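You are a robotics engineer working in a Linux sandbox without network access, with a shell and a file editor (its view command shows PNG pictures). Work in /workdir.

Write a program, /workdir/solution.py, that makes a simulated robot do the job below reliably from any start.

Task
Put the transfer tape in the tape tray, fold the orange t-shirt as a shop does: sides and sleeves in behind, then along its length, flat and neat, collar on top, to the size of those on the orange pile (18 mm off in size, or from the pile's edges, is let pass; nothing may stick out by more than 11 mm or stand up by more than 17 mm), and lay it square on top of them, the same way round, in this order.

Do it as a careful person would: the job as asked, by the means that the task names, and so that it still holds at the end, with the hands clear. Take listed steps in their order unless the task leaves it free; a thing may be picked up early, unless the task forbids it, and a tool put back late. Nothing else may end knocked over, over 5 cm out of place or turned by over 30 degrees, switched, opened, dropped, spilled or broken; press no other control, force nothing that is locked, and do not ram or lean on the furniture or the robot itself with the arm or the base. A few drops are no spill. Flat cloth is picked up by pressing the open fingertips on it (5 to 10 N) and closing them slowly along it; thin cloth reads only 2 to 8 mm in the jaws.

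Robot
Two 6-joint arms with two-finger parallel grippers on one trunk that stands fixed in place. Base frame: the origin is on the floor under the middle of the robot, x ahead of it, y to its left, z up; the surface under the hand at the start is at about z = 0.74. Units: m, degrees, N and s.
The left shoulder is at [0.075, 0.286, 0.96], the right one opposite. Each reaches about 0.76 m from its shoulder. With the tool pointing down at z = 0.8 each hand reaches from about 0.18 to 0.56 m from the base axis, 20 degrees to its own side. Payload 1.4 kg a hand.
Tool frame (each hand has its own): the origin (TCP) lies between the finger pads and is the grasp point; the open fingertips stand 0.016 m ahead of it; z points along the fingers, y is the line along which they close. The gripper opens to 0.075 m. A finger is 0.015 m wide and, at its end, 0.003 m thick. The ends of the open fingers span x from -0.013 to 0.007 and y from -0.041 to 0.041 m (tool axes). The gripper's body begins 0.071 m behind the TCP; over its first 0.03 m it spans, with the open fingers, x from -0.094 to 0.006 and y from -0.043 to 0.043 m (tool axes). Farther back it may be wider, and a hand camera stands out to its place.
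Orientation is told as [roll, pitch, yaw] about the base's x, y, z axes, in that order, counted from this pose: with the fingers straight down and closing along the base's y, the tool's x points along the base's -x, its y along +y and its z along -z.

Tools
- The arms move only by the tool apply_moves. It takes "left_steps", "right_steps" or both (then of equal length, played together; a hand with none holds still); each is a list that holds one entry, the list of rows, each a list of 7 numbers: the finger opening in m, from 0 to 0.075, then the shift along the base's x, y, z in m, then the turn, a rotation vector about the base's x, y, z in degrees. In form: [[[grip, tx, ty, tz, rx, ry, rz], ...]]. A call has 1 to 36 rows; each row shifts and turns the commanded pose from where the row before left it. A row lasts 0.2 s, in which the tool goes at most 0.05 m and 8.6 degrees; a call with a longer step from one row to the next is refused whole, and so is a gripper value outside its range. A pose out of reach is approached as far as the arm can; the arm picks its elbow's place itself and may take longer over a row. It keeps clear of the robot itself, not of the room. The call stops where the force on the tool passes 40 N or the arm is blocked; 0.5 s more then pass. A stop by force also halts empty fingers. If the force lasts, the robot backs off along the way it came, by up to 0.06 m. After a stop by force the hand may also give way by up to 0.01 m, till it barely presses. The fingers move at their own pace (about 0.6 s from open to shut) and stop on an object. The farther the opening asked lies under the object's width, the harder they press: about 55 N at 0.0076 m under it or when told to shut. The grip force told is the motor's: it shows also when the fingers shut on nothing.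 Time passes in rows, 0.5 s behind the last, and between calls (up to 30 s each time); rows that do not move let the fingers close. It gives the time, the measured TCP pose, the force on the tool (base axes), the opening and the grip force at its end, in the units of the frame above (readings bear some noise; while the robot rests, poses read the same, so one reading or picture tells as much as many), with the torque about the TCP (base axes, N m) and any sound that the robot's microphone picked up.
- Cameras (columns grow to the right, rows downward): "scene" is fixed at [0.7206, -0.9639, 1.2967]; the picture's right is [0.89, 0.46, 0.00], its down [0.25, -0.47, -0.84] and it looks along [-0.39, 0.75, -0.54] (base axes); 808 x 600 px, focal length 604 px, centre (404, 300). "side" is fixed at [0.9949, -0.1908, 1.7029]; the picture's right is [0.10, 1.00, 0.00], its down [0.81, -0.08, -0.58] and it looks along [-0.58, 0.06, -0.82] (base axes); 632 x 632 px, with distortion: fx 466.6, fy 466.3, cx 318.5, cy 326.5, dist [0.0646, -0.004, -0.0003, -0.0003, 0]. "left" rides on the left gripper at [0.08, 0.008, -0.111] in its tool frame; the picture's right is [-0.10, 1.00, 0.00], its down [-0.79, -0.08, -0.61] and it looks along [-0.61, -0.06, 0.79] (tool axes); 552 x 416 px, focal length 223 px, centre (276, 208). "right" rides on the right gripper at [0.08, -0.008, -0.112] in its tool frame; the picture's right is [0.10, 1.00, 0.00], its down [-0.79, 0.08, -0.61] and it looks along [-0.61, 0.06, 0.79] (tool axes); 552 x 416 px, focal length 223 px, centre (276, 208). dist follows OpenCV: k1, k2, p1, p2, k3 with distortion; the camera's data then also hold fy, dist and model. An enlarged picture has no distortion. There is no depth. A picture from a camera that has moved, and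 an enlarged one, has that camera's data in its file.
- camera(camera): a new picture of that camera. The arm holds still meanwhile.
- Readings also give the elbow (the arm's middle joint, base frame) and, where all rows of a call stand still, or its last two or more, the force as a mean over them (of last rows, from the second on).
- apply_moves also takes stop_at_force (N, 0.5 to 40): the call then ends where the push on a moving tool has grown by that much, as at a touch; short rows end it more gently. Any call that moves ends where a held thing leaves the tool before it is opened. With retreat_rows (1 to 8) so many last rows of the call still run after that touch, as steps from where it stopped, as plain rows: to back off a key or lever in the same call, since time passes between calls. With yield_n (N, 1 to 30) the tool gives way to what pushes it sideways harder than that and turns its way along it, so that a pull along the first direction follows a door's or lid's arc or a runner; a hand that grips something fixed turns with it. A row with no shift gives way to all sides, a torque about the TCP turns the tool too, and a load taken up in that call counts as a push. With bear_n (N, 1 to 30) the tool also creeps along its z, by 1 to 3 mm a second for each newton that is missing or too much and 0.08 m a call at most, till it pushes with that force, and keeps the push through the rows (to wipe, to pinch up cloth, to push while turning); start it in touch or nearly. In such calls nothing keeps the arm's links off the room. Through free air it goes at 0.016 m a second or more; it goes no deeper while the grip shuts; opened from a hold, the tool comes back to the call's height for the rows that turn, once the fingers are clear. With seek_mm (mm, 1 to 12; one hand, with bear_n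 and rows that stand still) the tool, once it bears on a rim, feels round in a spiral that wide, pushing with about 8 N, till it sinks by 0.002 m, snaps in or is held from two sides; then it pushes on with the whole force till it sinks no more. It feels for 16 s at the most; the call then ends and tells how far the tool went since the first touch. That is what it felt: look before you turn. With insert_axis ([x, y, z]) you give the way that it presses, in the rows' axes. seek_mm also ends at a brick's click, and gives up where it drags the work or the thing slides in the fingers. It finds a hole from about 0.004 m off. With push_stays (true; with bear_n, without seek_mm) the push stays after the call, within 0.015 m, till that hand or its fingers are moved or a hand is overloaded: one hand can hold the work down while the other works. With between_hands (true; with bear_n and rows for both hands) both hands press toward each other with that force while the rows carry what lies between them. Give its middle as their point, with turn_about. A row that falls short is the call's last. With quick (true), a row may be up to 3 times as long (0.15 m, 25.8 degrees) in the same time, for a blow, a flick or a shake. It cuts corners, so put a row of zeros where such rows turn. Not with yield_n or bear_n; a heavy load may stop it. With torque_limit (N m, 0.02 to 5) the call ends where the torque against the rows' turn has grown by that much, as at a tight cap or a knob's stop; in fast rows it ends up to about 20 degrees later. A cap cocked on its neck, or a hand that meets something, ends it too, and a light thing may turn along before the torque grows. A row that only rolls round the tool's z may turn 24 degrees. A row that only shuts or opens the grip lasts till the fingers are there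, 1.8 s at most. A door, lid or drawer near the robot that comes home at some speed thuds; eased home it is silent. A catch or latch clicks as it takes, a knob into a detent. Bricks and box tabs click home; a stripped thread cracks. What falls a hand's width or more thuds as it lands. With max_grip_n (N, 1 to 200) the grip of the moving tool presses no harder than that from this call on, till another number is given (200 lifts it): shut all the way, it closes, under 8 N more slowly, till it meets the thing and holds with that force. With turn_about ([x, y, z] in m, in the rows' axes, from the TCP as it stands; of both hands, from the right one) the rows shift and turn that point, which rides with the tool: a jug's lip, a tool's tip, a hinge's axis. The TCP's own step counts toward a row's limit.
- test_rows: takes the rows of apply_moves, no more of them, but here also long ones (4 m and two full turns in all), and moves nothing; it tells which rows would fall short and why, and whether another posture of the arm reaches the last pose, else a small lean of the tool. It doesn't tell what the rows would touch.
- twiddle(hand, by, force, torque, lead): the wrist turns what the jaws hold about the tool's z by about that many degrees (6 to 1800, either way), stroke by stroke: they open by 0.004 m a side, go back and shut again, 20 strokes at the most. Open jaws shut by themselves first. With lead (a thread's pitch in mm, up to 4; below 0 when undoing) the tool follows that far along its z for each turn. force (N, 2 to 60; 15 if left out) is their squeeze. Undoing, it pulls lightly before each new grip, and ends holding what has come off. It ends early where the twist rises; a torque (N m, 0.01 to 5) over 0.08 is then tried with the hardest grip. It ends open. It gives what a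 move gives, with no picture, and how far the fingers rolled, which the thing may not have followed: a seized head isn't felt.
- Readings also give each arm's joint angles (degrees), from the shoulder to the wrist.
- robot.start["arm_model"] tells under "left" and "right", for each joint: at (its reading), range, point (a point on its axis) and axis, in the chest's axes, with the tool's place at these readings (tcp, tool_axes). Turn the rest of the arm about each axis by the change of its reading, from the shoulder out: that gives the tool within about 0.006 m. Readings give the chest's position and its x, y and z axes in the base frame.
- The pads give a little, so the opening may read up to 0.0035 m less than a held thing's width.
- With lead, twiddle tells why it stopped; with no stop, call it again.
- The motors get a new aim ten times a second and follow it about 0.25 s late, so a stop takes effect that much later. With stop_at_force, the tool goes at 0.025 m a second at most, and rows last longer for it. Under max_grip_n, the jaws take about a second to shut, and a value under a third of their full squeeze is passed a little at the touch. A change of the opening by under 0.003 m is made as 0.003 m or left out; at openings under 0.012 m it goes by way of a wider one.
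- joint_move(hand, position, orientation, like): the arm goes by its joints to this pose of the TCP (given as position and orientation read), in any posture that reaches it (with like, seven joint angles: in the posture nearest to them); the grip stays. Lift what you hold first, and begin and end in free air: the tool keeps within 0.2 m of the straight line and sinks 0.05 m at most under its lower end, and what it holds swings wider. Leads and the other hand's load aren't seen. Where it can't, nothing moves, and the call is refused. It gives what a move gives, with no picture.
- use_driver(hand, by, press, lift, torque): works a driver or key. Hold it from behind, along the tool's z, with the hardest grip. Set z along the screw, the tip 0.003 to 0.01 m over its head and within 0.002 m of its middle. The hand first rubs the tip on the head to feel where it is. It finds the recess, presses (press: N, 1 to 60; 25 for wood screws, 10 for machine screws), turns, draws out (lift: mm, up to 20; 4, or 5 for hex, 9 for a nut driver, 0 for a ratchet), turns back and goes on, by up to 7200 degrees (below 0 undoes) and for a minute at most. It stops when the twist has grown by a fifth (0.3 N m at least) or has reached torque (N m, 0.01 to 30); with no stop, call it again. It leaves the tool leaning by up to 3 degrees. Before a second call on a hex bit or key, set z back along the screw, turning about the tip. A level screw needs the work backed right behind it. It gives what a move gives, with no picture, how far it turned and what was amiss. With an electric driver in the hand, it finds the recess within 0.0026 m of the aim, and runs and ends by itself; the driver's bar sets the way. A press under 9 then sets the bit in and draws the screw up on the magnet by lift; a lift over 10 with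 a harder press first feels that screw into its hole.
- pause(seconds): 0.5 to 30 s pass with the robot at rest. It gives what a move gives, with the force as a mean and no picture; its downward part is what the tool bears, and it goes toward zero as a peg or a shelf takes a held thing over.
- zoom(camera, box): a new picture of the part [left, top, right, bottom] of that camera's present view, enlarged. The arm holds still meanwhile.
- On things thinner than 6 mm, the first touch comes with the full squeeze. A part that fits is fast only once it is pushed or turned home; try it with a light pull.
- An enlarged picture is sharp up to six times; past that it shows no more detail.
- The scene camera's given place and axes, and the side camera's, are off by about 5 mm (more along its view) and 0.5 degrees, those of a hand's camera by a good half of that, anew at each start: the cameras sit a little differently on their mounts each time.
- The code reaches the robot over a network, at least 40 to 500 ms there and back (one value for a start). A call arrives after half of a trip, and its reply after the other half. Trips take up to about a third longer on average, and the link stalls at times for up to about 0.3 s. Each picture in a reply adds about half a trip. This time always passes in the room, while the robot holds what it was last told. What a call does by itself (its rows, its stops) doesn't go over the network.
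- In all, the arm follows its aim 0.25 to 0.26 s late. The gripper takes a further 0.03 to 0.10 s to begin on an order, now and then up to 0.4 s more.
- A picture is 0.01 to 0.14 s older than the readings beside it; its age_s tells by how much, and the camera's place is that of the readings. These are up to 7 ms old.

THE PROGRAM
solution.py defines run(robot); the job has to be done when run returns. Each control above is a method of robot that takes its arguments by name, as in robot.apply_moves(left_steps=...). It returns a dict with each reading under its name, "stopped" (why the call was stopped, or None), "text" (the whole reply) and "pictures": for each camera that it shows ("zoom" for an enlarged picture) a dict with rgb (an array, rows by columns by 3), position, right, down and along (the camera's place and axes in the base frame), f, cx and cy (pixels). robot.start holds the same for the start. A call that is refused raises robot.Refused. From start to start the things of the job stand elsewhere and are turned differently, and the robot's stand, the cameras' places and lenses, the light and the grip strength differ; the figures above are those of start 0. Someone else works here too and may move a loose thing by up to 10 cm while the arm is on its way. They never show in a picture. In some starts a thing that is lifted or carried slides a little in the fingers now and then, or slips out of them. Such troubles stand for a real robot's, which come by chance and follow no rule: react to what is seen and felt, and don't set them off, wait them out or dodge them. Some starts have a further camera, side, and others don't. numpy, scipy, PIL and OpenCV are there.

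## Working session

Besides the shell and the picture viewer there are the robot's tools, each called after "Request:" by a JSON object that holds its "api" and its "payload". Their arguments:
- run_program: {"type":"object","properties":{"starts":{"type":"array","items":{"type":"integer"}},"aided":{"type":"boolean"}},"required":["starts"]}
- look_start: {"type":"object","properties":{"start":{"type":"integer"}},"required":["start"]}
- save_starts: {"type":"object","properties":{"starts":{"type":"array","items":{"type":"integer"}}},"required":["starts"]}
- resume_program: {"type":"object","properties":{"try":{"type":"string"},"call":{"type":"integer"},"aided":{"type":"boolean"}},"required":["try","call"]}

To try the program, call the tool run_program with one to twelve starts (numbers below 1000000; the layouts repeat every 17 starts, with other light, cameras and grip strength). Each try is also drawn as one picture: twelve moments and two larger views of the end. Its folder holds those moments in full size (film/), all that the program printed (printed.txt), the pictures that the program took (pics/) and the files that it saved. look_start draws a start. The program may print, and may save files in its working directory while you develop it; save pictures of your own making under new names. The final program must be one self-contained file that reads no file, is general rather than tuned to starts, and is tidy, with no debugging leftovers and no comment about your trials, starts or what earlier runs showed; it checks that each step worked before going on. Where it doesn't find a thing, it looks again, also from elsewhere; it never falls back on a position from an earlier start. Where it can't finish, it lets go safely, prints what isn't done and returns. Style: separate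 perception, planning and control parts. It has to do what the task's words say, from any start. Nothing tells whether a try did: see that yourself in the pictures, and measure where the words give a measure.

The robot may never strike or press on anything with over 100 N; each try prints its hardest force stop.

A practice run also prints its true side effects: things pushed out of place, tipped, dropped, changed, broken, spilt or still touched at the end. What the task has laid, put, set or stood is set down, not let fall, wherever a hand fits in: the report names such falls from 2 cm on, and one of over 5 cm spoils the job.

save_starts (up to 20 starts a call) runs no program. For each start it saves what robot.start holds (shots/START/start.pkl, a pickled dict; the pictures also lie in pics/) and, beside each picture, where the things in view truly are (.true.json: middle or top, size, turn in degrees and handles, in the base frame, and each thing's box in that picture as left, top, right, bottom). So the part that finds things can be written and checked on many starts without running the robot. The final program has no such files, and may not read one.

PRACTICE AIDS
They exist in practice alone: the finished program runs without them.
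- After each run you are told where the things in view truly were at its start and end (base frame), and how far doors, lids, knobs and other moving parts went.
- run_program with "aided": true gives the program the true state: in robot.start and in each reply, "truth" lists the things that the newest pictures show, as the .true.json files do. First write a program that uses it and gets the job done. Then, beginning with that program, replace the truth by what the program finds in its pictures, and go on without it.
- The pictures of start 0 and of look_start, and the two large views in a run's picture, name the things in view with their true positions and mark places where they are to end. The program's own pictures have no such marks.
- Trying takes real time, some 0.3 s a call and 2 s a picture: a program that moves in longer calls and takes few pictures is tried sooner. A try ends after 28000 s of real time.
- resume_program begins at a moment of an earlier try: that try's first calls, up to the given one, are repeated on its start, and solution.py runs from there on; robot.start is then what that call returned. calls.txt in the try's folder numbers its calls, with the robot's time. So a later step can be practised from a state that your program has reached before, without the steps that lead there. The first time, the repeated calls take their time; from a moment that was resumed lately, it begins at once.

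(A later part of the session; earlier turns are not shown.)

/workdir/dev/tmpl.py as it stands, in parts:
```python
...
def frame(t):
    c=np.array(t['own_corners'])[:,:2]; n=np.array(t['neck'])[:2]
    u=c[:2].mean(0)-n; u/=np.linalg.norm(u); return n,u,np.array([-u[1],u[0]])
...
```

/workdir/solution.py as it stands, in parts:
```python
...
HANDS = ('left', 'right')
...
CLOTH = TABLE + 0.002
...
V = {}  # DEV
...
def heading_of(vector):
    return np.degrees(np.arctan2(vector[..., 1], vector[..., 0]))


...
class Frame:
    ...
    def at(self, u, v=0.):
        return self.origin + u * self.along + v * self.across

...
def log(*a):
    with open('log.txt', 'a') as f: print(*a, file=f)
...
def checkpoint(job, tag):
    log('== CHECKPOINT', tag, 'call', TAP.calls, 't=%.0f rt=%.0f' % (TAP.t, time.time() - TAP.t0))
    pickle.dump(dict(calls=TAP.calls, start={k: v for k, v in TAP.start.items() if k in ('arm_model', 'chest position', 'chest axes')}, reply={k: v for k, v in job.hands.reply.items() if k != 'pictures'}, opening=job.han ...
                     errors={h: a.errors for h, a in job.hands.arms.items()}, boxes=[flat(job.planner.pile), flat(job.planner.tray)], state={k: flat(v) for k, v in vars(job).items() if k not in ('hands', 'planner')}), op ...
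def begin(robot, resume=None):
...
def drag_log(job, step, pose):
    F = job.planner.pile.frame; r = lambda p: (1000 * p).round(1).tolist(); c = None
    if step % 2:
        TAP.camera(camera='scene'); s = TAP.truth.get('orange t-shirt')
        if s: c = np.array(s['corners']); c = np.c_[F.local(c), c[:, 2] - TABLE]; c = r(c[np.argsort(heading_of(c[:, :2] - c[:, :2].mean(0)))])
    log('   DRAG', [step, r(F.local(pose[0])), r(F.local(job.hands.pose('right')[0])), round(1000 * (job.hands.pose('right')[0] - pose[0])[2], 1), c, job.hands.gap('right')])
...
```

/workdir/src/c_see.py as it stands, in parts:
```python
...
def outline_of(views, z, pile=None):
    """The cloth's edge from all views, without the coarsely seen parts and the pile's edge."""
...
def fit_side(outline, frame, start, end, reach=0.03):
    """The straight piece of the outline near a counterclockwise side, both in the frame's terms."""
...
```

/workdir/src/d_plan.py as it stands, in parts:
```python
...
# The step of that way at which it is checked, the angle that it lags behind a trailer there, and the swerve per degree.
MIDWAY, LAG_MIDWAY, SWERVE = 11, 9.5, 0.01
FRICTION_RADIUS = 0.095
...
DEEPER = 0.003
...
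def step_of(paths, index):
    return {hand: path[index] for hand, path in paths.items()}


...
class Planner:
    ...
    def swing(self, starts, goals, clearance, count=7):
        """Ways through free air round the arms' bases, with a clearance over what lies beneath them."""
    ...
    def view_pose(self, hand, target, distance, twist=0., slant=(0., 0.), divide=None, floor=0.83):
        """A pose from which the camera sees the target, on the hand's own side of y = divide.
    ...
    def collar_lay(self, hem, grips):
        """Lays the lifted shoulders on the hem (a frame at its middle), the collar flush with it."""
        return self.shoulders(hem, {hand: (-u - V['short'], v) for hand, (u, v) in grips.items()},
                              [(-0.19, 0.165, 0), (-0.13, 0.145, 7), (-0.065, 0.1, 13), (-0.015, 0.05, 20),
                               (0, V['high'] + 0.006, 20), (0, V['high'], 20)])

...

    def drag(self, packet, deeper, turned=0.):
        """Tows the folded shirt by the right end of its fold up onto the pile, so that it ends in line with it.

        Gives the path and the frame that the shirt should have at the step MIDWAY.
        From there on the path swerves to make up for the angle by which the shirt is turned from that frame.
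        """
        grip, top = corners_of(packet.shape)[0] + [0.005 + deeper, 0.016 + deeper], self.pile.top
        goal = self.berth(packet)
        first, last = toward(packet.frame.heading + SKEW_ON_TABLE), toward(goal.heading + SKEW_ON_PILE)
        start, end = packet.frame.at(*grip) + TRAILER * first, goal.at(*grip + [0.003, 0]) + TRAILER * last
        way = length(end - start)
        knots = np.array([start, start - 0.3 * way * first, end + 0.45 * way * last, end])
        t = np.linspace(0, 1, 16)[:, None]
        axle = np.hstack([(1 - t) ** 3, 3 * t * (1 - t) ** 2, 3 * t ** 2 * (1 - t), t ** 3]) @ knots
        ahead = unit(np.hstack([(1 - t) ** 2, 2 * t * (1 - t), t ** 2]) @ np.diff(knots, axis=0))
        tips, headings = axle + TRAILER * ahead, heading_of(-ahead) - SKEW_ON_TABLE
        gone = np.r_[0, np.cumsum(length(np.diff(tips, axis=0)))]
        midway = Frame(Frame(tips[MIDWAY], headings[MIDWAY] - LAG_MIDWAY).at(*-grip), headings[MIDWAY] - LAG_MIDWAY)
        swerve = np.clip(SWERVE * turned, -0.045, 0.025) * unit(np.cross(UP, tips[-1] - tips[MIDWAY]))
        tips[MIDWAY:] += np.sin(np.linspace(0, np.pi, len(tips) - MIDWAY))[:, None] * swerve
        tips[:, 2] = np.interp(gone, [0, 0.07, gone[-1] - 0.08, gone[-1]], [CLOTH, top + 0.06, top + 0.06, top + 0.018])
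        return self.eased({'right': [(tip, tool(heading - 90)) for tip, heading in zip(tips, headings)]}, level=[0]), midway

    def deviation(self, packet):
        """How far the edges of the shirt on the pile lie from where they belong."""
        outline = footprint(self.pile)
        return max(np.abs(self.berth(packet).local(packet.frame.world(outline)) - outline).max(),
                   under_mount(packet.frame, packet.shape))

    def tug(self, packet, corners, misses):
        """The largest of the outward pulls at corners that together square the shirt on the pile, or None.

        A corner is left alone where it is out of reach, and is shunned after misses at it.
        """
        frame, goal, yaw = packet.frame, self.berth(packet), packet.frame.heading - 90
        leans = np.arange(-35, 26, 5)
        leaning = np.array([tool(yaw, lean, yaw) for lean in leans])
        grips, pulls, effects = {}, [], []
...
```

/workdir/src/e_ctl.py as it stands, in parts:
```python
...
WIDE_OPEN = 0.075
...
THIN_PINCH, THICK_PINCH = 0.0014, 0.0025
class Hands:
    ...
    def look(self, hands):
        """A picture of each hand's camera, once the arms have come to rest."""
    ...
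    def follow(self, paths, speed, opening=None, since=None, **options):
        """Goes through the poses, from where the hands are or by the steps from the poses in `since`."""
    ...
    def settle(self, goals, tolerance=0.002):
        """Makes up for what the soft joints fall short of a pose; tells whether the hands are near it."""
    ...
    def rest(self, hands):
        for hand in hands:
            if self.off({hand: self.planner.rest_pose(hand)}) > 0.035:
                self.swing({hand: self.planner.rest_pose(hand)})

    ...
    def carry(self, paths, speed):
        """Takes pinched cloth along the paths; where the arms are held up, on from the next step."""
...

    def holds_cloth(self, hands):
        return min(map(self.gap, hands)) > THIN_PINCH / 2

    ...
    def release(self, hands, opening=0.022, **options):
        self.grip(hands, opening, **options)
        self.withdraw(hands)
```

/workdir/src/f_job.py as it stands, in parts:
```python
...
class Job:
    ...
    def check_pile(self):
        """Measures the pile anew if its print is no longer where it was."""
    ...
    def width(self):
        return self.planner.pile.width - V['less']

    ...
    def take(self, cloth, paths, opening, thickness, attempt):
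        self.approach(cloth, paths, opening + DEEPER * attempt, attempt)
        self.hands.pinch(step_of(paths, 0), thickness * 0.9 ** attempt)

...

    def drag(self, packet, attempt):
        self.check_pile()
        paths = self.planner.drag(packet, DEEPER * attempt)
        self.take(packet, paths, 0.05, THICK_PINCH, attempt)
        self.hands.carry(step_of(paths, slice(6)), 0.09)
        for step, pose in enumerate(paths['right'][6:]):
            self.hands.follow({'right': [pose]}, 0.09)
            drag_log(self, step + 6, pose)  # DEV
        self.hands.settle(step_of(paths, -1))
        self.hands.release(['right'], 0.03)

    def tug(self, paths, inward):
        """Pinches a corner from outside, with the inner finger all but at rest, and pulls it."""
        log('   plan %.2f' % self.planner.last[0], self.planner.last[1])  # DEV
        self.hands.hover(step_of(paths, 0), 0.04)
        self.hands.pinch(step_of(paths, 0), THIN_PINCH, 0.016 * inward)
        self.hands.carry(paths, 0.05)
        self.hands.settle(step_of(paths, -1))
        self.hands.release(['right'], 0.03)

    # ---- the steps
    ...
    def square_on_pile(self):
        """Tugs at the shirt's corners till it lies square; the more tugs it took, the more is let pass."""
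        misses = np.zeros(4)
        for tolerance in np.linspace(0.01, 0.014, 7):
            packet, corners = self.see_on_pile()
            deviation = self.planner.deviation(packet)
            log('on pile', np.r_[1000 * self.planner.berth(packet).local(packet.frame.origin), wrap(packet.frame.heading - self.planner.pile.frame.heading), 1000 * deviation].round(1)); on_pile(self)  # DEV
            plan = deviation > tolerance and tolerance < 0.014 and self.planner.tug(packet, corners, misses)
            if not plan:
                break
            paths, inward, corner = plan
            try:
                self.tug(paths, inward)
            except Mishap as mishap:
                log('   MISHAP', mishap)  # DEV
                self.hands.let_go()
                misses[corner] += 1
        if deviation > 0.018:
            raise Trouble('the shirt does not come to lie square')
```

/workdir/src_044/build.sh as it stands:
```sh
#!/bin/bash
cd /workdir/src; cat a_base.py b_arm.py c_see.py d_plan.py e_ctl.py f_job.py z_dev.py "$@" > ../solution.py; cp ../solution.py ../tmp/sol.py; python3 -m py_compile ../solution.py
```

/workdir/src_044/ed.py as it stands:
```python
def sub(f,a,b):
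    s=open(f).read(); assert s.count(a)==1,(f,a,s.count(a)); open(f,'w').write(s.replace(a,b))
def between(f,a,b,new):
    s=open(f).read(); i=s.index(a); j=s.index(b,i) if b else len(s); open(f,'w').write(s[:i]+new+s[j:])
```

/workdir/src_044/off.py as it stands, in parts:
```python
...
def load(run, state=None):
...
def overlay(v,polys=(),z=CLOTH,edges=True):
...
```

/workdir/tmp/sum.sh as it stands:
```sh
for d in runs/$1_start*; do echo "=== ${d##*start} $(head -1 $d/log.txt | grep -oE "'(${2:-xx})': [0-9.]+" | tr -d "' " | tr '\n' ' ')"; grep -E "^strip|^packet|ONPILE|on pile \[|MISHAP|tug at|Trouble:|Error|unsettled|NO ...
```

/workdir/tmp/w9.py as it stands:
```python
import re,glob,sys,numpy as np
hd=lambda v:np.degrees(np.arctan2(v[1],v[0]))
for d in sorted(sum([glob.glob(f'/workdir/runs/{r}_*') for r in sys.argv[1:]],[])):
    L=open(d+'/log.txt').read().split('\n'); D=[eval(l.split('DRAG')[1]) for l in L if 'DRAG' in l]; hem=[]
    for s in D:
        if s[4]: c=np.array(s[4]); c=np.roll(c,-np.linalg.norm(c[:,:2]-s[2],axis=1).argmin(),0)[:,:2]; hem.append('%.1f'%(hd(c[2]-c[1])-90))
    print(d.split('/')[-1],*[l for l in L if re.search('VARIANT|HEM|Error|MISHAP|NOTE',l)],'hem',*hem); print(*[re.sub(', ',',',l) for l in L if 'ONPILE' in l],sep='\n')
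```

```bash
cd /workdir/src; cat > /tmp/e3.py <<'EOF'
from ed import *
sub('d_plan.py',"11, 9.5, 0.01","11, 10.5, 0.005")
sub('d_plan.py',"-0.045, 0.025)","-0.045, 0.03)")
sub('d_plan.py',"goal.at(*grip + [0.003, 0])","goal.at(*grip + [0.001, 0])")
sub('d_plan.py',"(-u - V['short'], v)","(-u - 0.042, v + 0.011)")
sub('d_plan.py',"(0, V['high'] + 0.006, 20), (0, V['high'], 20)])","(0, 0.037, 20), (0, 0.031, 20)])")
sub('d_plan.py','''the collar flush with it."""''','''the collar flush with it.

        They are laid a little to the left, since towing the folded shirt shifts its upper half to the right.
        """''')
sub('f_job.py',"V['less']","0.002")
sub('d_plan.py',"    def deviation(self",'''    def watch_pose(self, packet, midway):
        """Where the left hand looks along the towed shirt's hem, out of the right hand's way."""
        return self.view_pose('left', midway.at(0.14, 0.02), 0.44, -60, (25, -15), packet.frame.origin[1] - 0.02, 0.87)

    def deviation(self''')
open('c_see.py','a').write('''

def find_turn(views, expected, pile):
    """The angle by which the hem of the towed shirt is turned from the expected frame."""
    return heading_of(fit_side(outline_of(views, CLOTH + 0.004, pile), expected, (0.1, -0.09), (0.1, 0.09), 0.06).normal)

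''')
sub('e_ctl.py',"    def holds_cloth(",'''    def tow(self, hand, path):
        """Draws pinched cloth along a path step by step, so that the soft joints keep closely to it."""
        for pose in path:
            if self.holds_cloth([hand]):
                self.follow({hand: [pose]}, 0.09)

    def holds_cloth(''')
between('f_job.py',"    def drag(self, packet","    def tug(",'''    def drag(self, packet, attempt):
        """Tows the folded shirt onto the pile; midway, the left hand's camera tells how to steer it."""
        self.check_pile()
        hands, deeper = self.hands, DEEPER * attempt
        paths, midway = self.planner.drag(packet, deeper)
        hands.swing({'left': self.planner.watch_pose(packet, midway)}, WIDE_OPEN)
        self.take(packet, paths, 0.05, THICK_PINCH, attempt)
        hands.carry(step_of(paths, slice(6)), 0.09)
        hands.tow('right', paths['right'][6:MIDWAY + 1])
        drag_log(self, MIDWAY, paths['right'][MIDWAY])  # DEV
        with suppress(Trouble):
            turned = find_turn(hands.look(['left']), midway, self.planner.pile)
            log('HEM %.1f' % turned, 'mid %.1f' % (midway.heading - self.planner.pile.frame.heading))  # DEV
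            paths = self.planner.drag(packet, deeper, turned)[0]
        hands.tow('right', paths['right'][MIDWAY + 1:])
        hands.settle(step_of(paths, -1))
        hands.release(['right'], 0.03)
        hands.rest(['left'])

''')
sub('f_job.py',"np.linspace(0.01, 0.014, 7)","np.linspace(0.012, 0.016, 5)")
sub('f_job.py',"tolerance < 0.014 and","tolerance < 0.016 and")
EOF
python3 - <<'EOF'
import sys; sys.path.insert(0,'/workdir/src'); exec(open('/tmp/e3.py').read())
EOF
cat > x1.py <<'EOF'
def main(robot):
    job = begin(robot); hands = job.hands
    for step in ('survey', 'put_tape_away', 'fold_first_side', 'fold_second_side', 'fold_in_half','lay_on_pile','square_on_pile'):
        getattr(job, step)(); checkpoint(job, step)
    job.hands.rest(HANDS)
EOF
./build.sh x1.py; cd ..; grep -n "V\[" solution.py; sed -i 's/\^strip|/^HEM|^strip|/' tmp/sum.sh; python3 - <<'EOF'
import sys; sys.path.insert(0,'/workdir/src')
from off import *
ims=[]
for r in ('050_start384',):
    arms,views=load(r); v=[v for v in views if v.hand=='left'][-1]; cv2.imwrite('/workdir/tmp/m.png',overlay(v))
EOF
```

```text
(no output)
```

View /workdir/tmp/m.png

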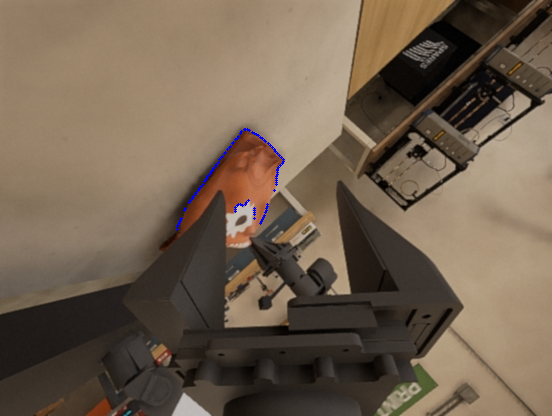

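Request:
{"api": "run_program", "payload": {"starts": [391,392,393,394,395,400,401,402,403,405,406,407], "aided": true}}

```text
start 391: the program ran to its end; ended at 365 s after 279 calls; force stops 0; side effects: none; picture: runs/054_start391/film.png
truly, at the start (base frame, m): transfer tape middle [0.602, -0.542, 0.75], turned -166.0 degrees; tape tray top [0.5, 0.3, 0.744], turned -90.0 degrees; orange t-shirt middle [0.42, -0.09, 0.742], its own corners (two of the hem, then the upper outer ends) [[0.691, -0.255, 0.742], [0.667, 0.109, 0.743], [0.276, 0.176, 0.743], [0.311, -0.372, 0.743]], the middle of its top edge [0.196, -0.104, 0.742], 100% lying open; folded orange t-shirt middle [0.277, -0.566, 0.771], turned -91.0 degrees; folded orange t-shirt middle [0.275, -0.576, 0.75], turned -94.0 degrees; tape tray middle [0.5, 0.3, 0.754], turned -90.0 degrees
truly, at the end (base frame, m): transfer tape middle [0.496, 0.297, 0.754], turned -67.0 degrees; tape tray top [0.5, 0.3, 0.744], turned -90.0 degrees; orange t-shirt middle [0.255, -0.561, 0.793], its own corners (two of the hem, then the upper outer ends) [[0.383, -0.539, 0.797], [0.382, -0.601, 0.795], [0.24, -0.549, 0.786], [0.272, -0.609, 0.795]], the middle of its top edge [0.365, -0.569, 0.787], 27% lying open; tape tray middle [0.5, 0.3, 0.754], turned -90.0 degrees; folded orange t-shirt middle [0.277, -0.567, 0.771], turned -91.0 degrees; folded orange t-shirt middle [0.275, -0.576, 0.75], turned -94.0 degrees
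truly, parts that move: blue mailer tuck flap turns from 90 (shut) to 0 (open) degrees: -0 at the start, -0 to -0 on the way, -0 at the end

start 392: the program ran to its end; ended at 406 s after 277 calls; force stops 0; side effects: none; picture: runs/054_start392/film.png
truly, at the start (base frame, m): transfer tape middle [0.598, -0.54, 0.75], turned -159.0 degrees; tape tray top [0.5, 0.35, 0.744], turned -90.0 degrees; orange t-shirt middle [0.428, -0.033, 0.742], its own corners (two of the hem, then the upper outer ends) [[0.699, -0.198, 0.742], [0.675, 0.166, 0.743], [0.283, 0.233, 0.743], [0.32, -0.315, 0.742]], the middle of its top edge [0.204, -0.047, 0.742], 100% lying open; folded orange t-shirt middle [0.317, -0.503, 0.771], turned -100.0 degrees; folded orange t-shirt middle [0.314, -0.517, 0.75], turned -103.0 degrees; tape tray middle [0.5, 0.35, 0.754], turned -90.0 degrees
truly, at the end (base frame, m): transfer tape middle [0.497, 0.348, 0.754], turned -56.0 degrees; tape tray top [0.5, 0.35, 0.744], turned -90.0 degrees; orange t-shirt middle [0.297, -0.504, 0.792], its own corners (two of the hem, then the upper outer ends) [[0.424, -0.501, 0.796], [0.414, -0.566, 0.792], [0.29, -0.471, 0.794], [0.311, -0.552, 0.795]], the middle of its top edge [0.407, -0.525, 0.787], 28% lying open; folded orange t-shirt middle [0.317, -0.503, 0.771], turned -100.0 degrees; folded orange t-shirt middle [0.314, -0.517, 0.75], turned -103.0 degrees; tape tray middle [0.5, 0.35, 0.754], turned -90.0 degrees

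start 393: the program ran to its end; ended at 426 s after 273 calls; force stops 0; side effects: none; picture: runs/054_start393/film.png
truly, at the start (base frame, m): transfer tape middle [0.535, -0.489, 0.75], turned 7.0 degrees; tape tray top [0.5, 0.3, 0.744], turned -90.0 degrees; orange t-shirt middle [0.409, -0.115, 0.742], its own corners (two of the hem, then the upper outer ends) [[0.66, -0.309, 0.742], [0.677, 0.056, 0.743], [0.295, 0.165, 0.743], [0.27, -0.383, 0.743]], the middle of its top edge [0.185, -0.104, 0.742], 100% lying open; tape tray middle [0.5, 0.3, 0.754], turned -90.0 degrees; folded orange t-shirt middle [0.33, -0.535, 0.771], turned -100.0 degrees; folded orange t-shirt middle [0.327, -0.55, 0.75], turned -102.0 degrees
truly, at the end (base frame, m): transfer tape middle [0.5, 0.296, 0.754], turned 110.0 degrees; tape tray top [0.5, 0.3, 0.744], turned -90.0 degrees; orange t-shirt middle [0.311, -0.535, 0.793], its own corners (two of the hem, then the upper outer ends) [[0.443, -0.524, 0.798], [0.436, -0.587, 0.798], [0.296, -0.507, 0.798], [0.308, -0.576, 0.795]], the middle of its top edge [0.418, -0.553, 0.791], 28% lying open; folded orange t-shirt middle [0.33, -0.535, 0.771], turned -100.0 degrees; tape tray middle [0.5, 0.3, 0.754], turned -90.0 degrees; folded orange t-shirt middle [0.327, -0.55, 0.75], turned -102.0 degrees

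start 394: the program ran to its end; ended at 615 s after 386 calls; force stops 0; side effects: none; picture: runs/054_start394/film.png
truly, at the start (base frame, m): transfer tape middle [0.529, -0.421, 0.75], turned -23.0 degrees; tape tray top [0.5, 0.45, 0.744], turned -90.0 degrees; orange t-shirt middle [0.429, 0.049, 0.742], its own corners (two of the hem, then the upper outer ends) [[0.678, -0.147, 0.742], [0.698, 0.217, 0.743], [0.318, 0.331, 0.743], [0.287, -0.217, 0.743]], the middle of its top edge [0.205, 0.062, 0.742], 100% lying open; folded orange t-shirt middle [0.318, -0.399, 0.771], turned -82.0 degrees; folded orange t-shirt middle [0.32, -0.402, 0.75], turned -85.0 degrees; tape tray middle [0.5, 0.45, 0.754], turned -90.0 degrees
truly, at the end (base frame, m): transfer tape middle [0.498, 0.451, 0.754], turned 86.0 degrees; tape tray top [0.5, 0.45, 0.744], turned -90.0 degrees; orange t-shirt middle [0.311, -0.423, 0.792], its own corners (two of the hem, then the upper outer ends) [[0.429, -0.384, 0.787], [0.415, -0.456, 0.791], [0.332, -0.358, 0.792], [0.352, -0.47, 0.795]], the middle of its top edge [0.431, -0.418, 0.785], 27% lying open; folded orange t-shirt middle [0.318, -0.4, 0.771], turned -82.0 degrees; folded orange t-shirt middle [0.32, -0.402, 0.75], turned -85.0 degrees; tape tray middle [0.5, 0.45, 0.754], turned -90.0 degrees

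start 395: the program ran to its end; ended at 414 s after 273 calls; force stops 0; side effects: none; picture: runs/054_start395/film.png
truly, at the start (base frame, m): transfer tape middle [0.505, -0.285, 0.75], turned -176.0 degrees; tape tray top [0.55, 0.35, 0.744], turned -90.0 degrees; orange t-shirt middle [0.415, -0.042, 0.742], its own corners (two of the hem, then the upper outer ends) [[0.678, -0.219, 0.742], [0.671, 0.145, 0.743], [0.283, 0.229, 0.743], [0.294, -0.319, 0.743]], the middle of its top edge [0.191, -0.047, 0.742], 100% lying open; folded orange t-shirt middle [0.359, -0.536, 0.771], turned -88.0 degrees; folded orange t-shirt middle [0.357, -0.544, 0.75], turned -91.0 degrees; tape tray middle [0.55, 0.35, 0.754], turned -90.0 degrees
truly, at the end (base frame, m): transfer tape middle [0.545, 0.347, 0.754], turned -100.0 degrees; tape tray top [0.55, 0.35, 0.744], turned -90.0 degrees; orange t-shirt middle [0.338, -0.539, 0.794], its own corners (two of the hem, then the upper outer ends) [[0.472, -0.515, 0.798], [0.468, -0.57, 0.792], [0.329, -0.508, 0.797], [0.291, -0.552, 0.791]], the middle of its top edge [0.447, -0.537, 0.789], 28% lying open; folded orange t-shirt middle [0.359, -0.536, 0.771], turned -88.0 degrees; folded orange t-shirt middle [0.357, -0.544, 0.75], turned -91.0 degrees; tape tray middle [0.55, 0.35, 0.754], turned -90.0 degrees

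start 400: the program ran to its end; ended at 402 s after 297 calls; force stops 0; side effects: none; picture: runs/054_start400/film.png
truly, at the start (base frame, m): transfer tape middle [0.56, -0.242, 0.75], turned 8.0 degrees; tape tray top [0.5, 0.5, 0.744], turned -90.0 degrees; orange t-shirt middle [0.417, 0.114, 0.742], its own corners (two of the hem, then the upper outer ends) [[0.688, -0.051, 0.742], [0.665, 0.313, 0.743], [0.273, 0.38, 0.743], [0.308, -0.167, 0.743]], the middle of its top edge [0.193, 0.1, 0.742], 100% lying open; folded orange t-shirt middle [0.347, -0.329, 0.771], turned -95.0 degrees; folded orange t-shirt middle [0.344, -0.342, 0.75], turned -98.0 degrees
truly, at the end (base frame, m): transfer tape middle [0.496, 0.499, 0.754], turned 104.0 degrees; tape tray top [0.5, 0.5, 0.744], turned -90.0 degrees; orange t-shirt middle [0.328, -0.334, 0.792], its own corners (two of the hem, then the upper outer ends) [[0.452, -0.317, 0.798], [0.447, -0.373, 0.792], [0.34, -0.28, 0.79], [0.336, -0.394, 0.795]], the middle of its top edge [0.444, -0.343, 0.792], 26% lying open; folded orange t-shirt middle [0.347, -0.329, 0.771], turned -95.0 degrees; folded orange t-shirt middle [0.344, -0.342, 0.75], turned -98.0 degrees; tape tray middle [0.5, 0.5, 0.754], turned -90.0 degrees
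truly, parts that move: blue mailer tuck flap turns from 90 (shut) to 0 (open) degrees: -0 at the start, -0 to -0 on the way, -0 at the end

start 401: the program ran to its end; ended at 442 s after 284 calls; force stops 0; side effects: none; picture: runs/054_start401/film.png
truly, at the start (base frame, m): transfer tape middle [0.537, -0.424, 0.75], turned -27.0 degrees; tape tray top [0.5, 0.4, 0.744], turned -90.0 degrees; orange t-shirt middle [0.416, 0.002, 0.742], its own corners (two of the hem, then the upper outer ends) [[0.653, -0.209, 0.742], [0.695, 0.153, 0.743], [0.322, 0.289, 0.743], [0.259, -0.256, 0.743]], the middle of its top edge [0.194, 0.028, 0.742], 100% lying open; folded orange t-shirt middle [0.291, -0.441, 0.771], turned -93.0 degrees; folded orange t-shirt middle [0.289, -0.453, 0.75], turned -96.0 degrees; tape tray middle [0.5, 0.4, 0.754], turned -90.0 degrees
truly, at the end (base frame, m): transfer tape middle [0.494, 0.4, 0.754], turned 82.0 degrees; tape tray top [0.5, 0.4, 0.744], turned -90.0 degrees; orange t-shirt middle [0.272, -0.433, 0.793], its own corners (two of the hem, then the upper outer ends) [[0.402, -0.425, 0.797], [0.394, -0.484, 0.791], [0.274, -0.402, 0.79], [0.266, -0.465, 0.8]], the middle of its top edge [0.382, -0.433, 0.791], 29% lying open; folded orange t-shirt middle [0.291, -0.441, 0.771], turned -93.0 degrees; folded orange t-shirt middle [0.288, -0.453, 0.75], turned -96.0 degrees; tape tray middle [0.5, 0.4, 0.754], turned -90.0 degrees
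truly, parts that move: blue mailer tuck flap turns from 90 (shut) to 0 (open) degrees: -0 at the start, -0 to -0 on the way, -0 at the end

start 402: the program ran to its end; ended at 566 s after 364 calls; force stops 0; side effects: none; picture: runs/054_start402/film.png
truly, at the start (base frame, m): transfer tape middle [0.533, -0.294, 0.75], turned 25.0 degrees; tape tray top [0.5, 0.5, 0.744], turned -90.0 degrees; orange t-shirt middle [0.422, 0.114, 0.742], its own corners (two of the hem, then the upper outer ends) [[0.7, -0.04, 0.742], [0.661, 0.323, 0.743], [0.267, 0.373, 0.743], [0.325, -0.172, 0.743]], the middle of its top edge [0.199, 0.09, 0.742], 100% lying open; folded orange t-shirt middle [0.288, -0.376, 0.771], turned -90.0 degrees; folded orange t-shirt middle [0.285, -0.384, 0.75], turned -92.0 degrees; tape tray middle [0.5, 0.5, 0.754], turned -90.0 degrees
truly, at the end (base frame, m): transfer tape middle [0.496, 0.5, 0.754], turned 137.0 degrees; tape tray top [0.5, 0.5, 0.744], turned -90.0 degrees; orange t-shirt middle [0.282, -0.38, 0.793], its own corners (two of the hem, then the upper outer ends) [[0.404, -0.355, 0.79], [0.404, -0.41, 0.792], [0.28, -0.348, 0.798], [0.299, -0.435, 0.795]], the middle of its top edge [0.4, -0.373, 0.791], 27% lying open; folded orange t-shirt middle [0.288, -0.376, 0.771], turned -90.0 degrees; folded orange t-shirt middle [0.285, -0.384, 0.75], turned -92.0 degrees; tape tray middle [0.5, 0.5, 0.754], turned -90.0 degrees
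truly, parts that move: blue mailer tuck flap turns from 90 (shut) to 0 (open) degrees: -0 at the start, -0 to -0 on the way, -0 at the end

start 403: the program ran to its end; ended at 442 s after 309 calls; force stops 0; side effects: none; picture: runs/054_start403/film.png
truly, at the start (base frame, m): transfer tape middle [0.655, -0.387, 0.75], turned 60.0 degrees; tape tray top [0.55, 0.35, 0.744], turned -90.0 degrees; orange t-shirt middle [0.466, -0.048, 0.742], its own corners (two of the hem, then the upper outer ends) [[0.723, -0.234, 0.742], [0.728, 0.13, 0.743], [0.344, 0.228, 0.743], [0.335, -0.32, 0.743]], the middle of its top edge [0.242, -0.044, 0.742], 100% lying open; folded orange t-shirt middle [0.41, -0.479, 0.771], turned -91.0 degrees; folded orange t-shirt middle [0.408, -0.489, 0.75], turned -93.0 degrees; tape tray middle [0.55, 0.35, 0.754], turned -90.0 degrees
truly, at the end (base frame, m): transfer tape middle [0.55, 0.349, 0.754], turned 149.0 degrees; tape tray top [0.55, 0.35, 0.744], turned -90.0 degrees; orange t-shirt middle [0.396, -0.479, 0.793], its own corners (two of the hem, then the upper outer ends) [[0.528, -0.445, 0.789], [0.522, -0.518, 0.792], [0.376, -0.461, 0.791], [0.372, -0.498, 0.791]], the middle of its top edge [0.51, -0.48, 0.787], 29% lying open; folded orange t-shirt middle [0.41, -0.479, 0.771], turned -91.0 degrees; folded orange t-shirt middle [0.408, -0.489, 0.75], turned -93.0 degrees; tape tray middle [0.55, 0.35, 0.754], turned -90.0 degrees
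truly, parts that move: blue mailer tuck flap turns from 90 (shut) to 0 (open) degrees: -0 at the start, -0 to -0 on the way, -0 at the end

start 405: the program ran to its end; ended at 450 s after 324 calls; force stops 0; side effects: none; picture: runs/054_start405/film.png
truly, at the start (base frame, m): transfer tape middle [0.665, -0.256, 0.75], turned 87.0 degrees; tape tray top [0.5, 0.5, 0.744], turned -90.0 degrees; orange t-shirt middle [0.412, 0.091, 0.742], its own corners (two of the hem, then the upper outer ends) [[0.681, -0.076, 0.742], [0.661, 0.288, 0.743], [0.27, 0.358, 0.743], [0.301, -0.19, 0.743]], the middle of its top edge [0.188, 0.079, 0.742], 100% lying open; folded orange t-shirt middle [0.313, -0.324, 0.771], turned -67.0 degrees; folded orange t-shirt middle [0.315, -0.329, 0.75], turned -70.0 degrees; tape tray middle [0.5, 0.5, 0.754], turned -90.0 degrees
truly, at the end (base frame, m): transfer tape middle [0.491, 0.498, 0.754], turned -171.0 degrees; tape tray top [0.5, 0.5, 0.744], turned -90.0 degrees; orange t-shirt middle [0.313, -0.33, 0.792], its own corners (two of the hem, then the upper outer ends) [[0.42, -0.256, 0.786], [0.428, -0.308, 0.798], [0.301, -0.282, 0.79], [0.346, -0.367, 0.795]], the middle of its top edge [0.419, -0.295, 0.795], 27% lying open; folded orange t-shirt middle [0.313, -0.324, 0.771], turned -67.0 degrees; folded orange t-shirt middle [0.315, -0.329, 0.75], turned -70.0 degrees; tape tray middle [0.5, 0.5, 0.754], turned -90.0 degrees
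truly, parts that move: blue mailer tuck flap turns from 90 (shut) to 0 (open) degrees: -0 at the start, -0 to -0 on the way, -0 at the end

start 406: the program ran to its end; ended at 464 s after 323 calls; force stops 0; side effects: none; picture: runs/054_start406/film.png
truly, at the start (base frame, m): transfer tape middle [0.636, -0.384, 0.75], turned 175.0 degrees; tape tray top [0.55, 0.35, 0.744], turned -90.0 degrees; orange t-shirt middle [0.456, -0.03, 0.742], its own corners (two of the hem, then the upper outer ends) [[0.703, -0.228, 0.742], [0.727, 0.136, 0.743], [0.347, 0.253, 0.742], [0.312, -0.295, 0.743]], the middle of its top edge [0.232, -0.015, 0.742], 100% lying open; folded orange t-shirt middle [0.402, -0.482, 0.771], turned -102.0 degrees; folded orange t-shirt middle [0.399, -0.494, 0.75], turned -104.0 degrees
truly, at the end (base frame, m): transfer tape middle [0.545, 0.351, 0.754], turned -102.0 degrees; tape tray top [0.55, 0.35, 0.744], turned -90.0 degrees; orange t-shirt middle [0.392, -0.481, 0.792], its own corners (two of the hem, then the upper outer ends) [[0.527, -0.474, 0.788], [0.51, -0.545, 0.799], [0.399, -0.465, 0.788], [0.368, -0.497, 0.791]], the middle of its top edge [0.498, -0.514, 0.788], 29% lying open; folded orange t-shirt middle [0.402, -0.482, 0.771], turned -102.0 degrees; folded orange t-shirt middle [0.399, -0.494, 0.75], turned -104.0 degrees; tape tray middle [0.55, 0.35, 0.754], turned -90.0 degrees
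truly, parts that move: blue mailer tuck flap turns from 90 (shut) to 0 (open) degrees: -0 at the start, -0 to -0 on the way, -0 at the end

start 407: the program ran to its end; ended at 417 s after 280 calls; force stops 0; side effects: none; picture: runs/054_start407/film.png
truly, at the start (base frame, m): transfer tape middle [0.552, -0.37, 0.75], turned -41.0 degrees; tape tray top [0.5, 0.35, 0.744], turned -90.0 degrees; orange t-shirt middle [0.429, -0.032, 0.742], its own corners (two of the hem, then the upper outer ends) [[0.687, -0.217, 0.742], [0.69, 0.148, 0.743], [0.305, 0.244, 0.743], [0.3, -0.305, 0.743]], the middle of its top edge [0.205, -0.03, 0.742], 100% lying open; folded orange t-shirt middle [0.287, -0.458, 0.771], turned -101.0 degrees; folded orange t-shirt middle [0.283, -0.471, 0.75], turned -104.0 degrees; tape tray middle [0.5, 0.35, 0.754], turned -90.0 degrees
truly, at the end (base frame, m): transfer tape middle [0.497, 0.348, 0.754], turned 49.0 degrees; tape tray top [0.5, 0.35, 0.744], turned -90.0 degrees; orange t-shirt middle [0.279, -0.456, 0.793], its own corners (two of the hem, then the upper outer ends) [[0.415, -0.453, 0.785], [0.4, -0.522, 0.791], [0.255, -0.439, 0.795], [0.237, -0.451, 0.799]], the middle of its top edge [0.394, -0.48, 0.788], 29% lying open; folded orange t-shirt middle [0.287, -0.458, 0.771], turned -101.0 degrees; folded orange t-shirt middle [0.283, -0.471, 0.75], turned -104.0 degrees; tape tray middle [0.5, 0.35, 0.754], turned -90.0 degrees
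truly, parts that move: blue mailer tuck flap turns from 90 (shut) to 0 (open) degrees: -0 at the start, -0 to -0 on the way, -0 at the end
```

```bash
cd /workdir; bash tmp/sum.sh 054 xx | sed -E 's/ADCB/ /; s/, /,/g'; python3 tmp/w9.py 054 | grep HEM
```

```text
=== 391 
S0.2015|S0.1994|P[0.2394 0.2124]t-2.0|P[0.2369 0.209 ]t1.4|HEM -4.1 mid 15.5|on pile [-1.8 5.6 -0.2 6. ]
   mid [-6,4] 0.5   [[-121,-92],[109,-96],[111,108],[-122,95]] neck [88,0] 0.819
=== 392 
 unsettled [-2.7 2.1 -5.9]|S0.2068|S0.2039|P[0.2391 0.2238]t-0.9|P[0.2368 0.217 ]t1.3|HEM 0.3 mid 15.4|on pile [-6.2 -2.5 1.9 9.6]
   mid [-7,-4] 1.1   [[-123,-103],[111,-101],[106,99],[-121,87]] neck [92,-6] 0.818
=== 393 
 unsettled [-2.5 1.2 -5.4]|S0.1998|S0.1983|P[0.2443 0.2297]t-3.9|P[0.2439 0.222 ]t1.2|HEM -1.3 mid 15.5|on pile [-3.3 -0.9 2.4 7.8]
   mid [-3,-3] 3.9   [[-115,-112],[122,-92],[109,104],[-125,89]] neck [90,-2] 0.816
=== 394 
S0.1955|S0.1928| MISHAP the cloth cannot be pinched up|S0.1976|P[0.2392 0.2128]t1.0|P[0.2399 0.2132]t-1.6|HEM 5.8 mid 16.0|on pile [ 11.9 -17.4 -2.8 23.3]
   mid [8,-18] -2.8   [[-103,-110],[110,-118],[124,72],[-98,84]] neck [120,-28] 0.815
tug2 [[-31,-5],[0,0],[16,29],[0,0]]|on pile [24.6 -2.4 -0.6 25.7]
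   mid [22,-2] 0.3   [[-92,-102],[135,-99],[133,98],[-87,95]] neck [136,-8] 0.814
tug0 [[-11,-7],[0,0],[0,0],[-8,7]]|on pile [18.4 -8.2 -1.6 21.3]
   mid [14,-9] 0.0   [[-97,-107],[123,-107],[126,90],[-96,86]] neck [130,-17] 0.814
tug0 [[-31,-8],[0,0],[10,23],[0,0]]|on pile [ -3.3 -23.4 -4.6 33. ]
   mid [-8,-22] -3.1   [[-126,-113],[96,-126],[108,73],[-112,79]] neck [109,-36] 0.814
tug2 [[-17,-2],[0,0],[17,30],[0,0]]| MISHAP the cloth cannot be pinched up|on pile [ -4.6 -23.2 -4.9 33.5]
   mid [-8,-20] -3.0   [[-126,-112],[98,-125],[106,74],[-111,81]] neck [109,-34] 0.814
<run_path>.Trouble: the shirt does not come to lie square
=== 395 
S0.2013|S0.1960|P[0.2455 0.2322]t-2.4|P[0.2457 0.2208]t2.4|HEM -4.0 mid 16.4|on pile [ 0.5 -2.9 0.7 4.4]
   mid [-1,-6] 0.2   [[-112,-105],[112,-104],[117,92],[-122,94]] neck [88,-4] 0.82
=== 400 
S0.1972|S0.1952|P[0.2434 0.2162]t0.9|P[0.2411 0.2065]t2.2|HEM 0.6 mid 15.2|on pile [-11.8 1. 0.7 13.1]
   mid [-13,-2] 0.6   [[-125,-100],[100,-98],[102,97],[-128,92]] neck [89,-4] 0.815
tug1 [[0,0],[5,-4],[6,2],[0,0]]|on pile [-6.1 -2.5 1.6 9. ]
   mid [-9,-5] 1.7   [[-119,-106],[106,-100],[103,98],[-124,88]] neck [98,-5] 0.814
=== 401 
S0.2070|S0.2052|P[0.2339 0.2363]t0.8|P[0.2366 0.2361]t0.8|HEM -5.4 mid 15.1|on pile [-9.6 8.5 0.4 11.5]
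   mid [-3,2] -1.5   [[-122,-102],[107,-100],[116,99],[-114,108]] neck [90,13] 0.819
=== 402 
S0.1985|S0.1967|P[0.2469 0.2235]t3.7|P[0.2438 0.2158]t-0.1|HEM 0.0 mid 17.0|on pile [-14.6 2.7 4.2 32.1]
   mid [-4,1] 3.1   [[-112,-103],[114,-89],[106,105],[-124,93]] neck [103,12] 0.812
tug1 [[-2,2],[5,-9],[9,1],[0,0]]|on pile [-5.5 -2.6 3.4 21.8]
   mid [3,-5] 2.4   [[-105,-108],[118,-99],[113,99],[-116,89]] neck [112,8] 0.813
tug2 [[-5,3],[1,-1],[7,1],[0,0]]|on pile [-1.3 -2.6 3.6 17.9]
   mid [5,-5] 1.9   [[-103,-107],[119,-98],[114,96],[-111,90]] neck [119,13] 0.813
tug0 [[-7,5],[0,0],[5,0],[0,0]]|on pile [-1.3 -0.7 2.6 16.4]
   mid [4,-4] 1.6   [[-104,-103],[119,-98],[114,96],[-112,90]] neck [116,9] 0.813
tug0 [[-5,4],[0,-1],[3,0],[0,0]]|on pile [-3.2 -2.3 1.7 16.9]
   mid [4,-3] 1.4   [[-105,-101],[119,-98],[114,96],[-112,90]] neck [112,3] 0.814
=== 403 
 NOTE 86 ['stopped in row 3 (left hand): the held thing left the tool; the commanded pose is now the measured one']| STOPPED 86 stopped in row 3 (left hand): the held thing left the tool; the commanded pose is now the measured one|S0.2104|S0.2083|P[0.2391 0.226 ]t0.4|P[0.2399 0.2206]t0.0|HEM -3.3 mid 17.9|on pile [2.1 2.4 3.4 9.5]
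   mid [0,0] 3.6   [[-108,-110],[120,-97],[112,113],[-124,95]] neck [100,1] 0.816
=== 405 
 MISHAP the cloth cannot be pinched up|S0.2002|S0.1989|P[0.251 0.2184]t-1.1|P[0.2461 0.2182]t-0.6|HEM -3.1 mid 15.9|on pile [-1.8 -3.1 0.2 10.5]
   mid [9,-6] 1.4   [[-100,-111],[122,-103],[126,97],[-111,92]] neck [109,-15] 0.814
=== 406 
 NOTE 86 ['stopped in row 7 (left hand): the held thing left the tool; the commanded pose is now the measured one']| STOPPED 86 stopped in row 7 (left hand): the held thing left the tool; the commanded pose is now the measured one|S0.2074|S0.2038|P[0.2423 0.2307]t-2.2|P[0.2405 0.2289]t7.6|HEM -3.8 mid 28.0|on pile [ 8.2 -1.5 0.5 9. ]
   mid [5,-3] 2.5   [[-110,-110],[125,-98],[118,107],[-113,91]] neck [101,-11] 0.819
=== 407 
S0.2081|S0.2068|P[0.2429 0.2259]t-2.8|P[0.2434 0.2212]t3.5|HEM -1.2 mid 17.1|on pile [ 0.6 -0. 2.1 4.5]
   mid [8,-1] 0.6   [[-108,-104],[125,-103],[125,105],[-109,97]] neck [109,-1] 0.818
054_start391 HEM -4.1 mid 15.5 hem 12.9
054_start392 HEM 0.3 mid 15.4 hem 17.8
054_start393 HEM -1.3 mid 15.5 hem 18.8
054_start394    MISHAP the cloth cannot be pinched up HEM 5.8 mid 16.0    MISHAP the cloth cannot be pinched up hem 16.0
054_start395 HEM -4.0 mid 16.4 hem 13.2
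054_start400 HEM 0.6 mid 15.2 hem 16.5
054_start401 HEM -5.4 mid 15.1 hem 11.3
054_start402 HEM 0.0 mid 17.0 hem 20.1
054_start403    NOTE 86 ['stopped in row 3 (left hand): the held thing left the tool; the commanded pose is now the measured one'] HEM -3.3 mid 17.9 hem 16.4
054_start405    MISHAP the cloth cannot be pinched up HEM -3.1 mid 15.9 hem 13.5
054_start406    NOTE 86 ['stopped in row 7 (left hand): the held thing left the tool; the commanded pose is now the measured one'] HEM -3.8 mid 28.0 hem 25.5
054_start407 HEM -1.2 mid 17.1 hem 15.7
```

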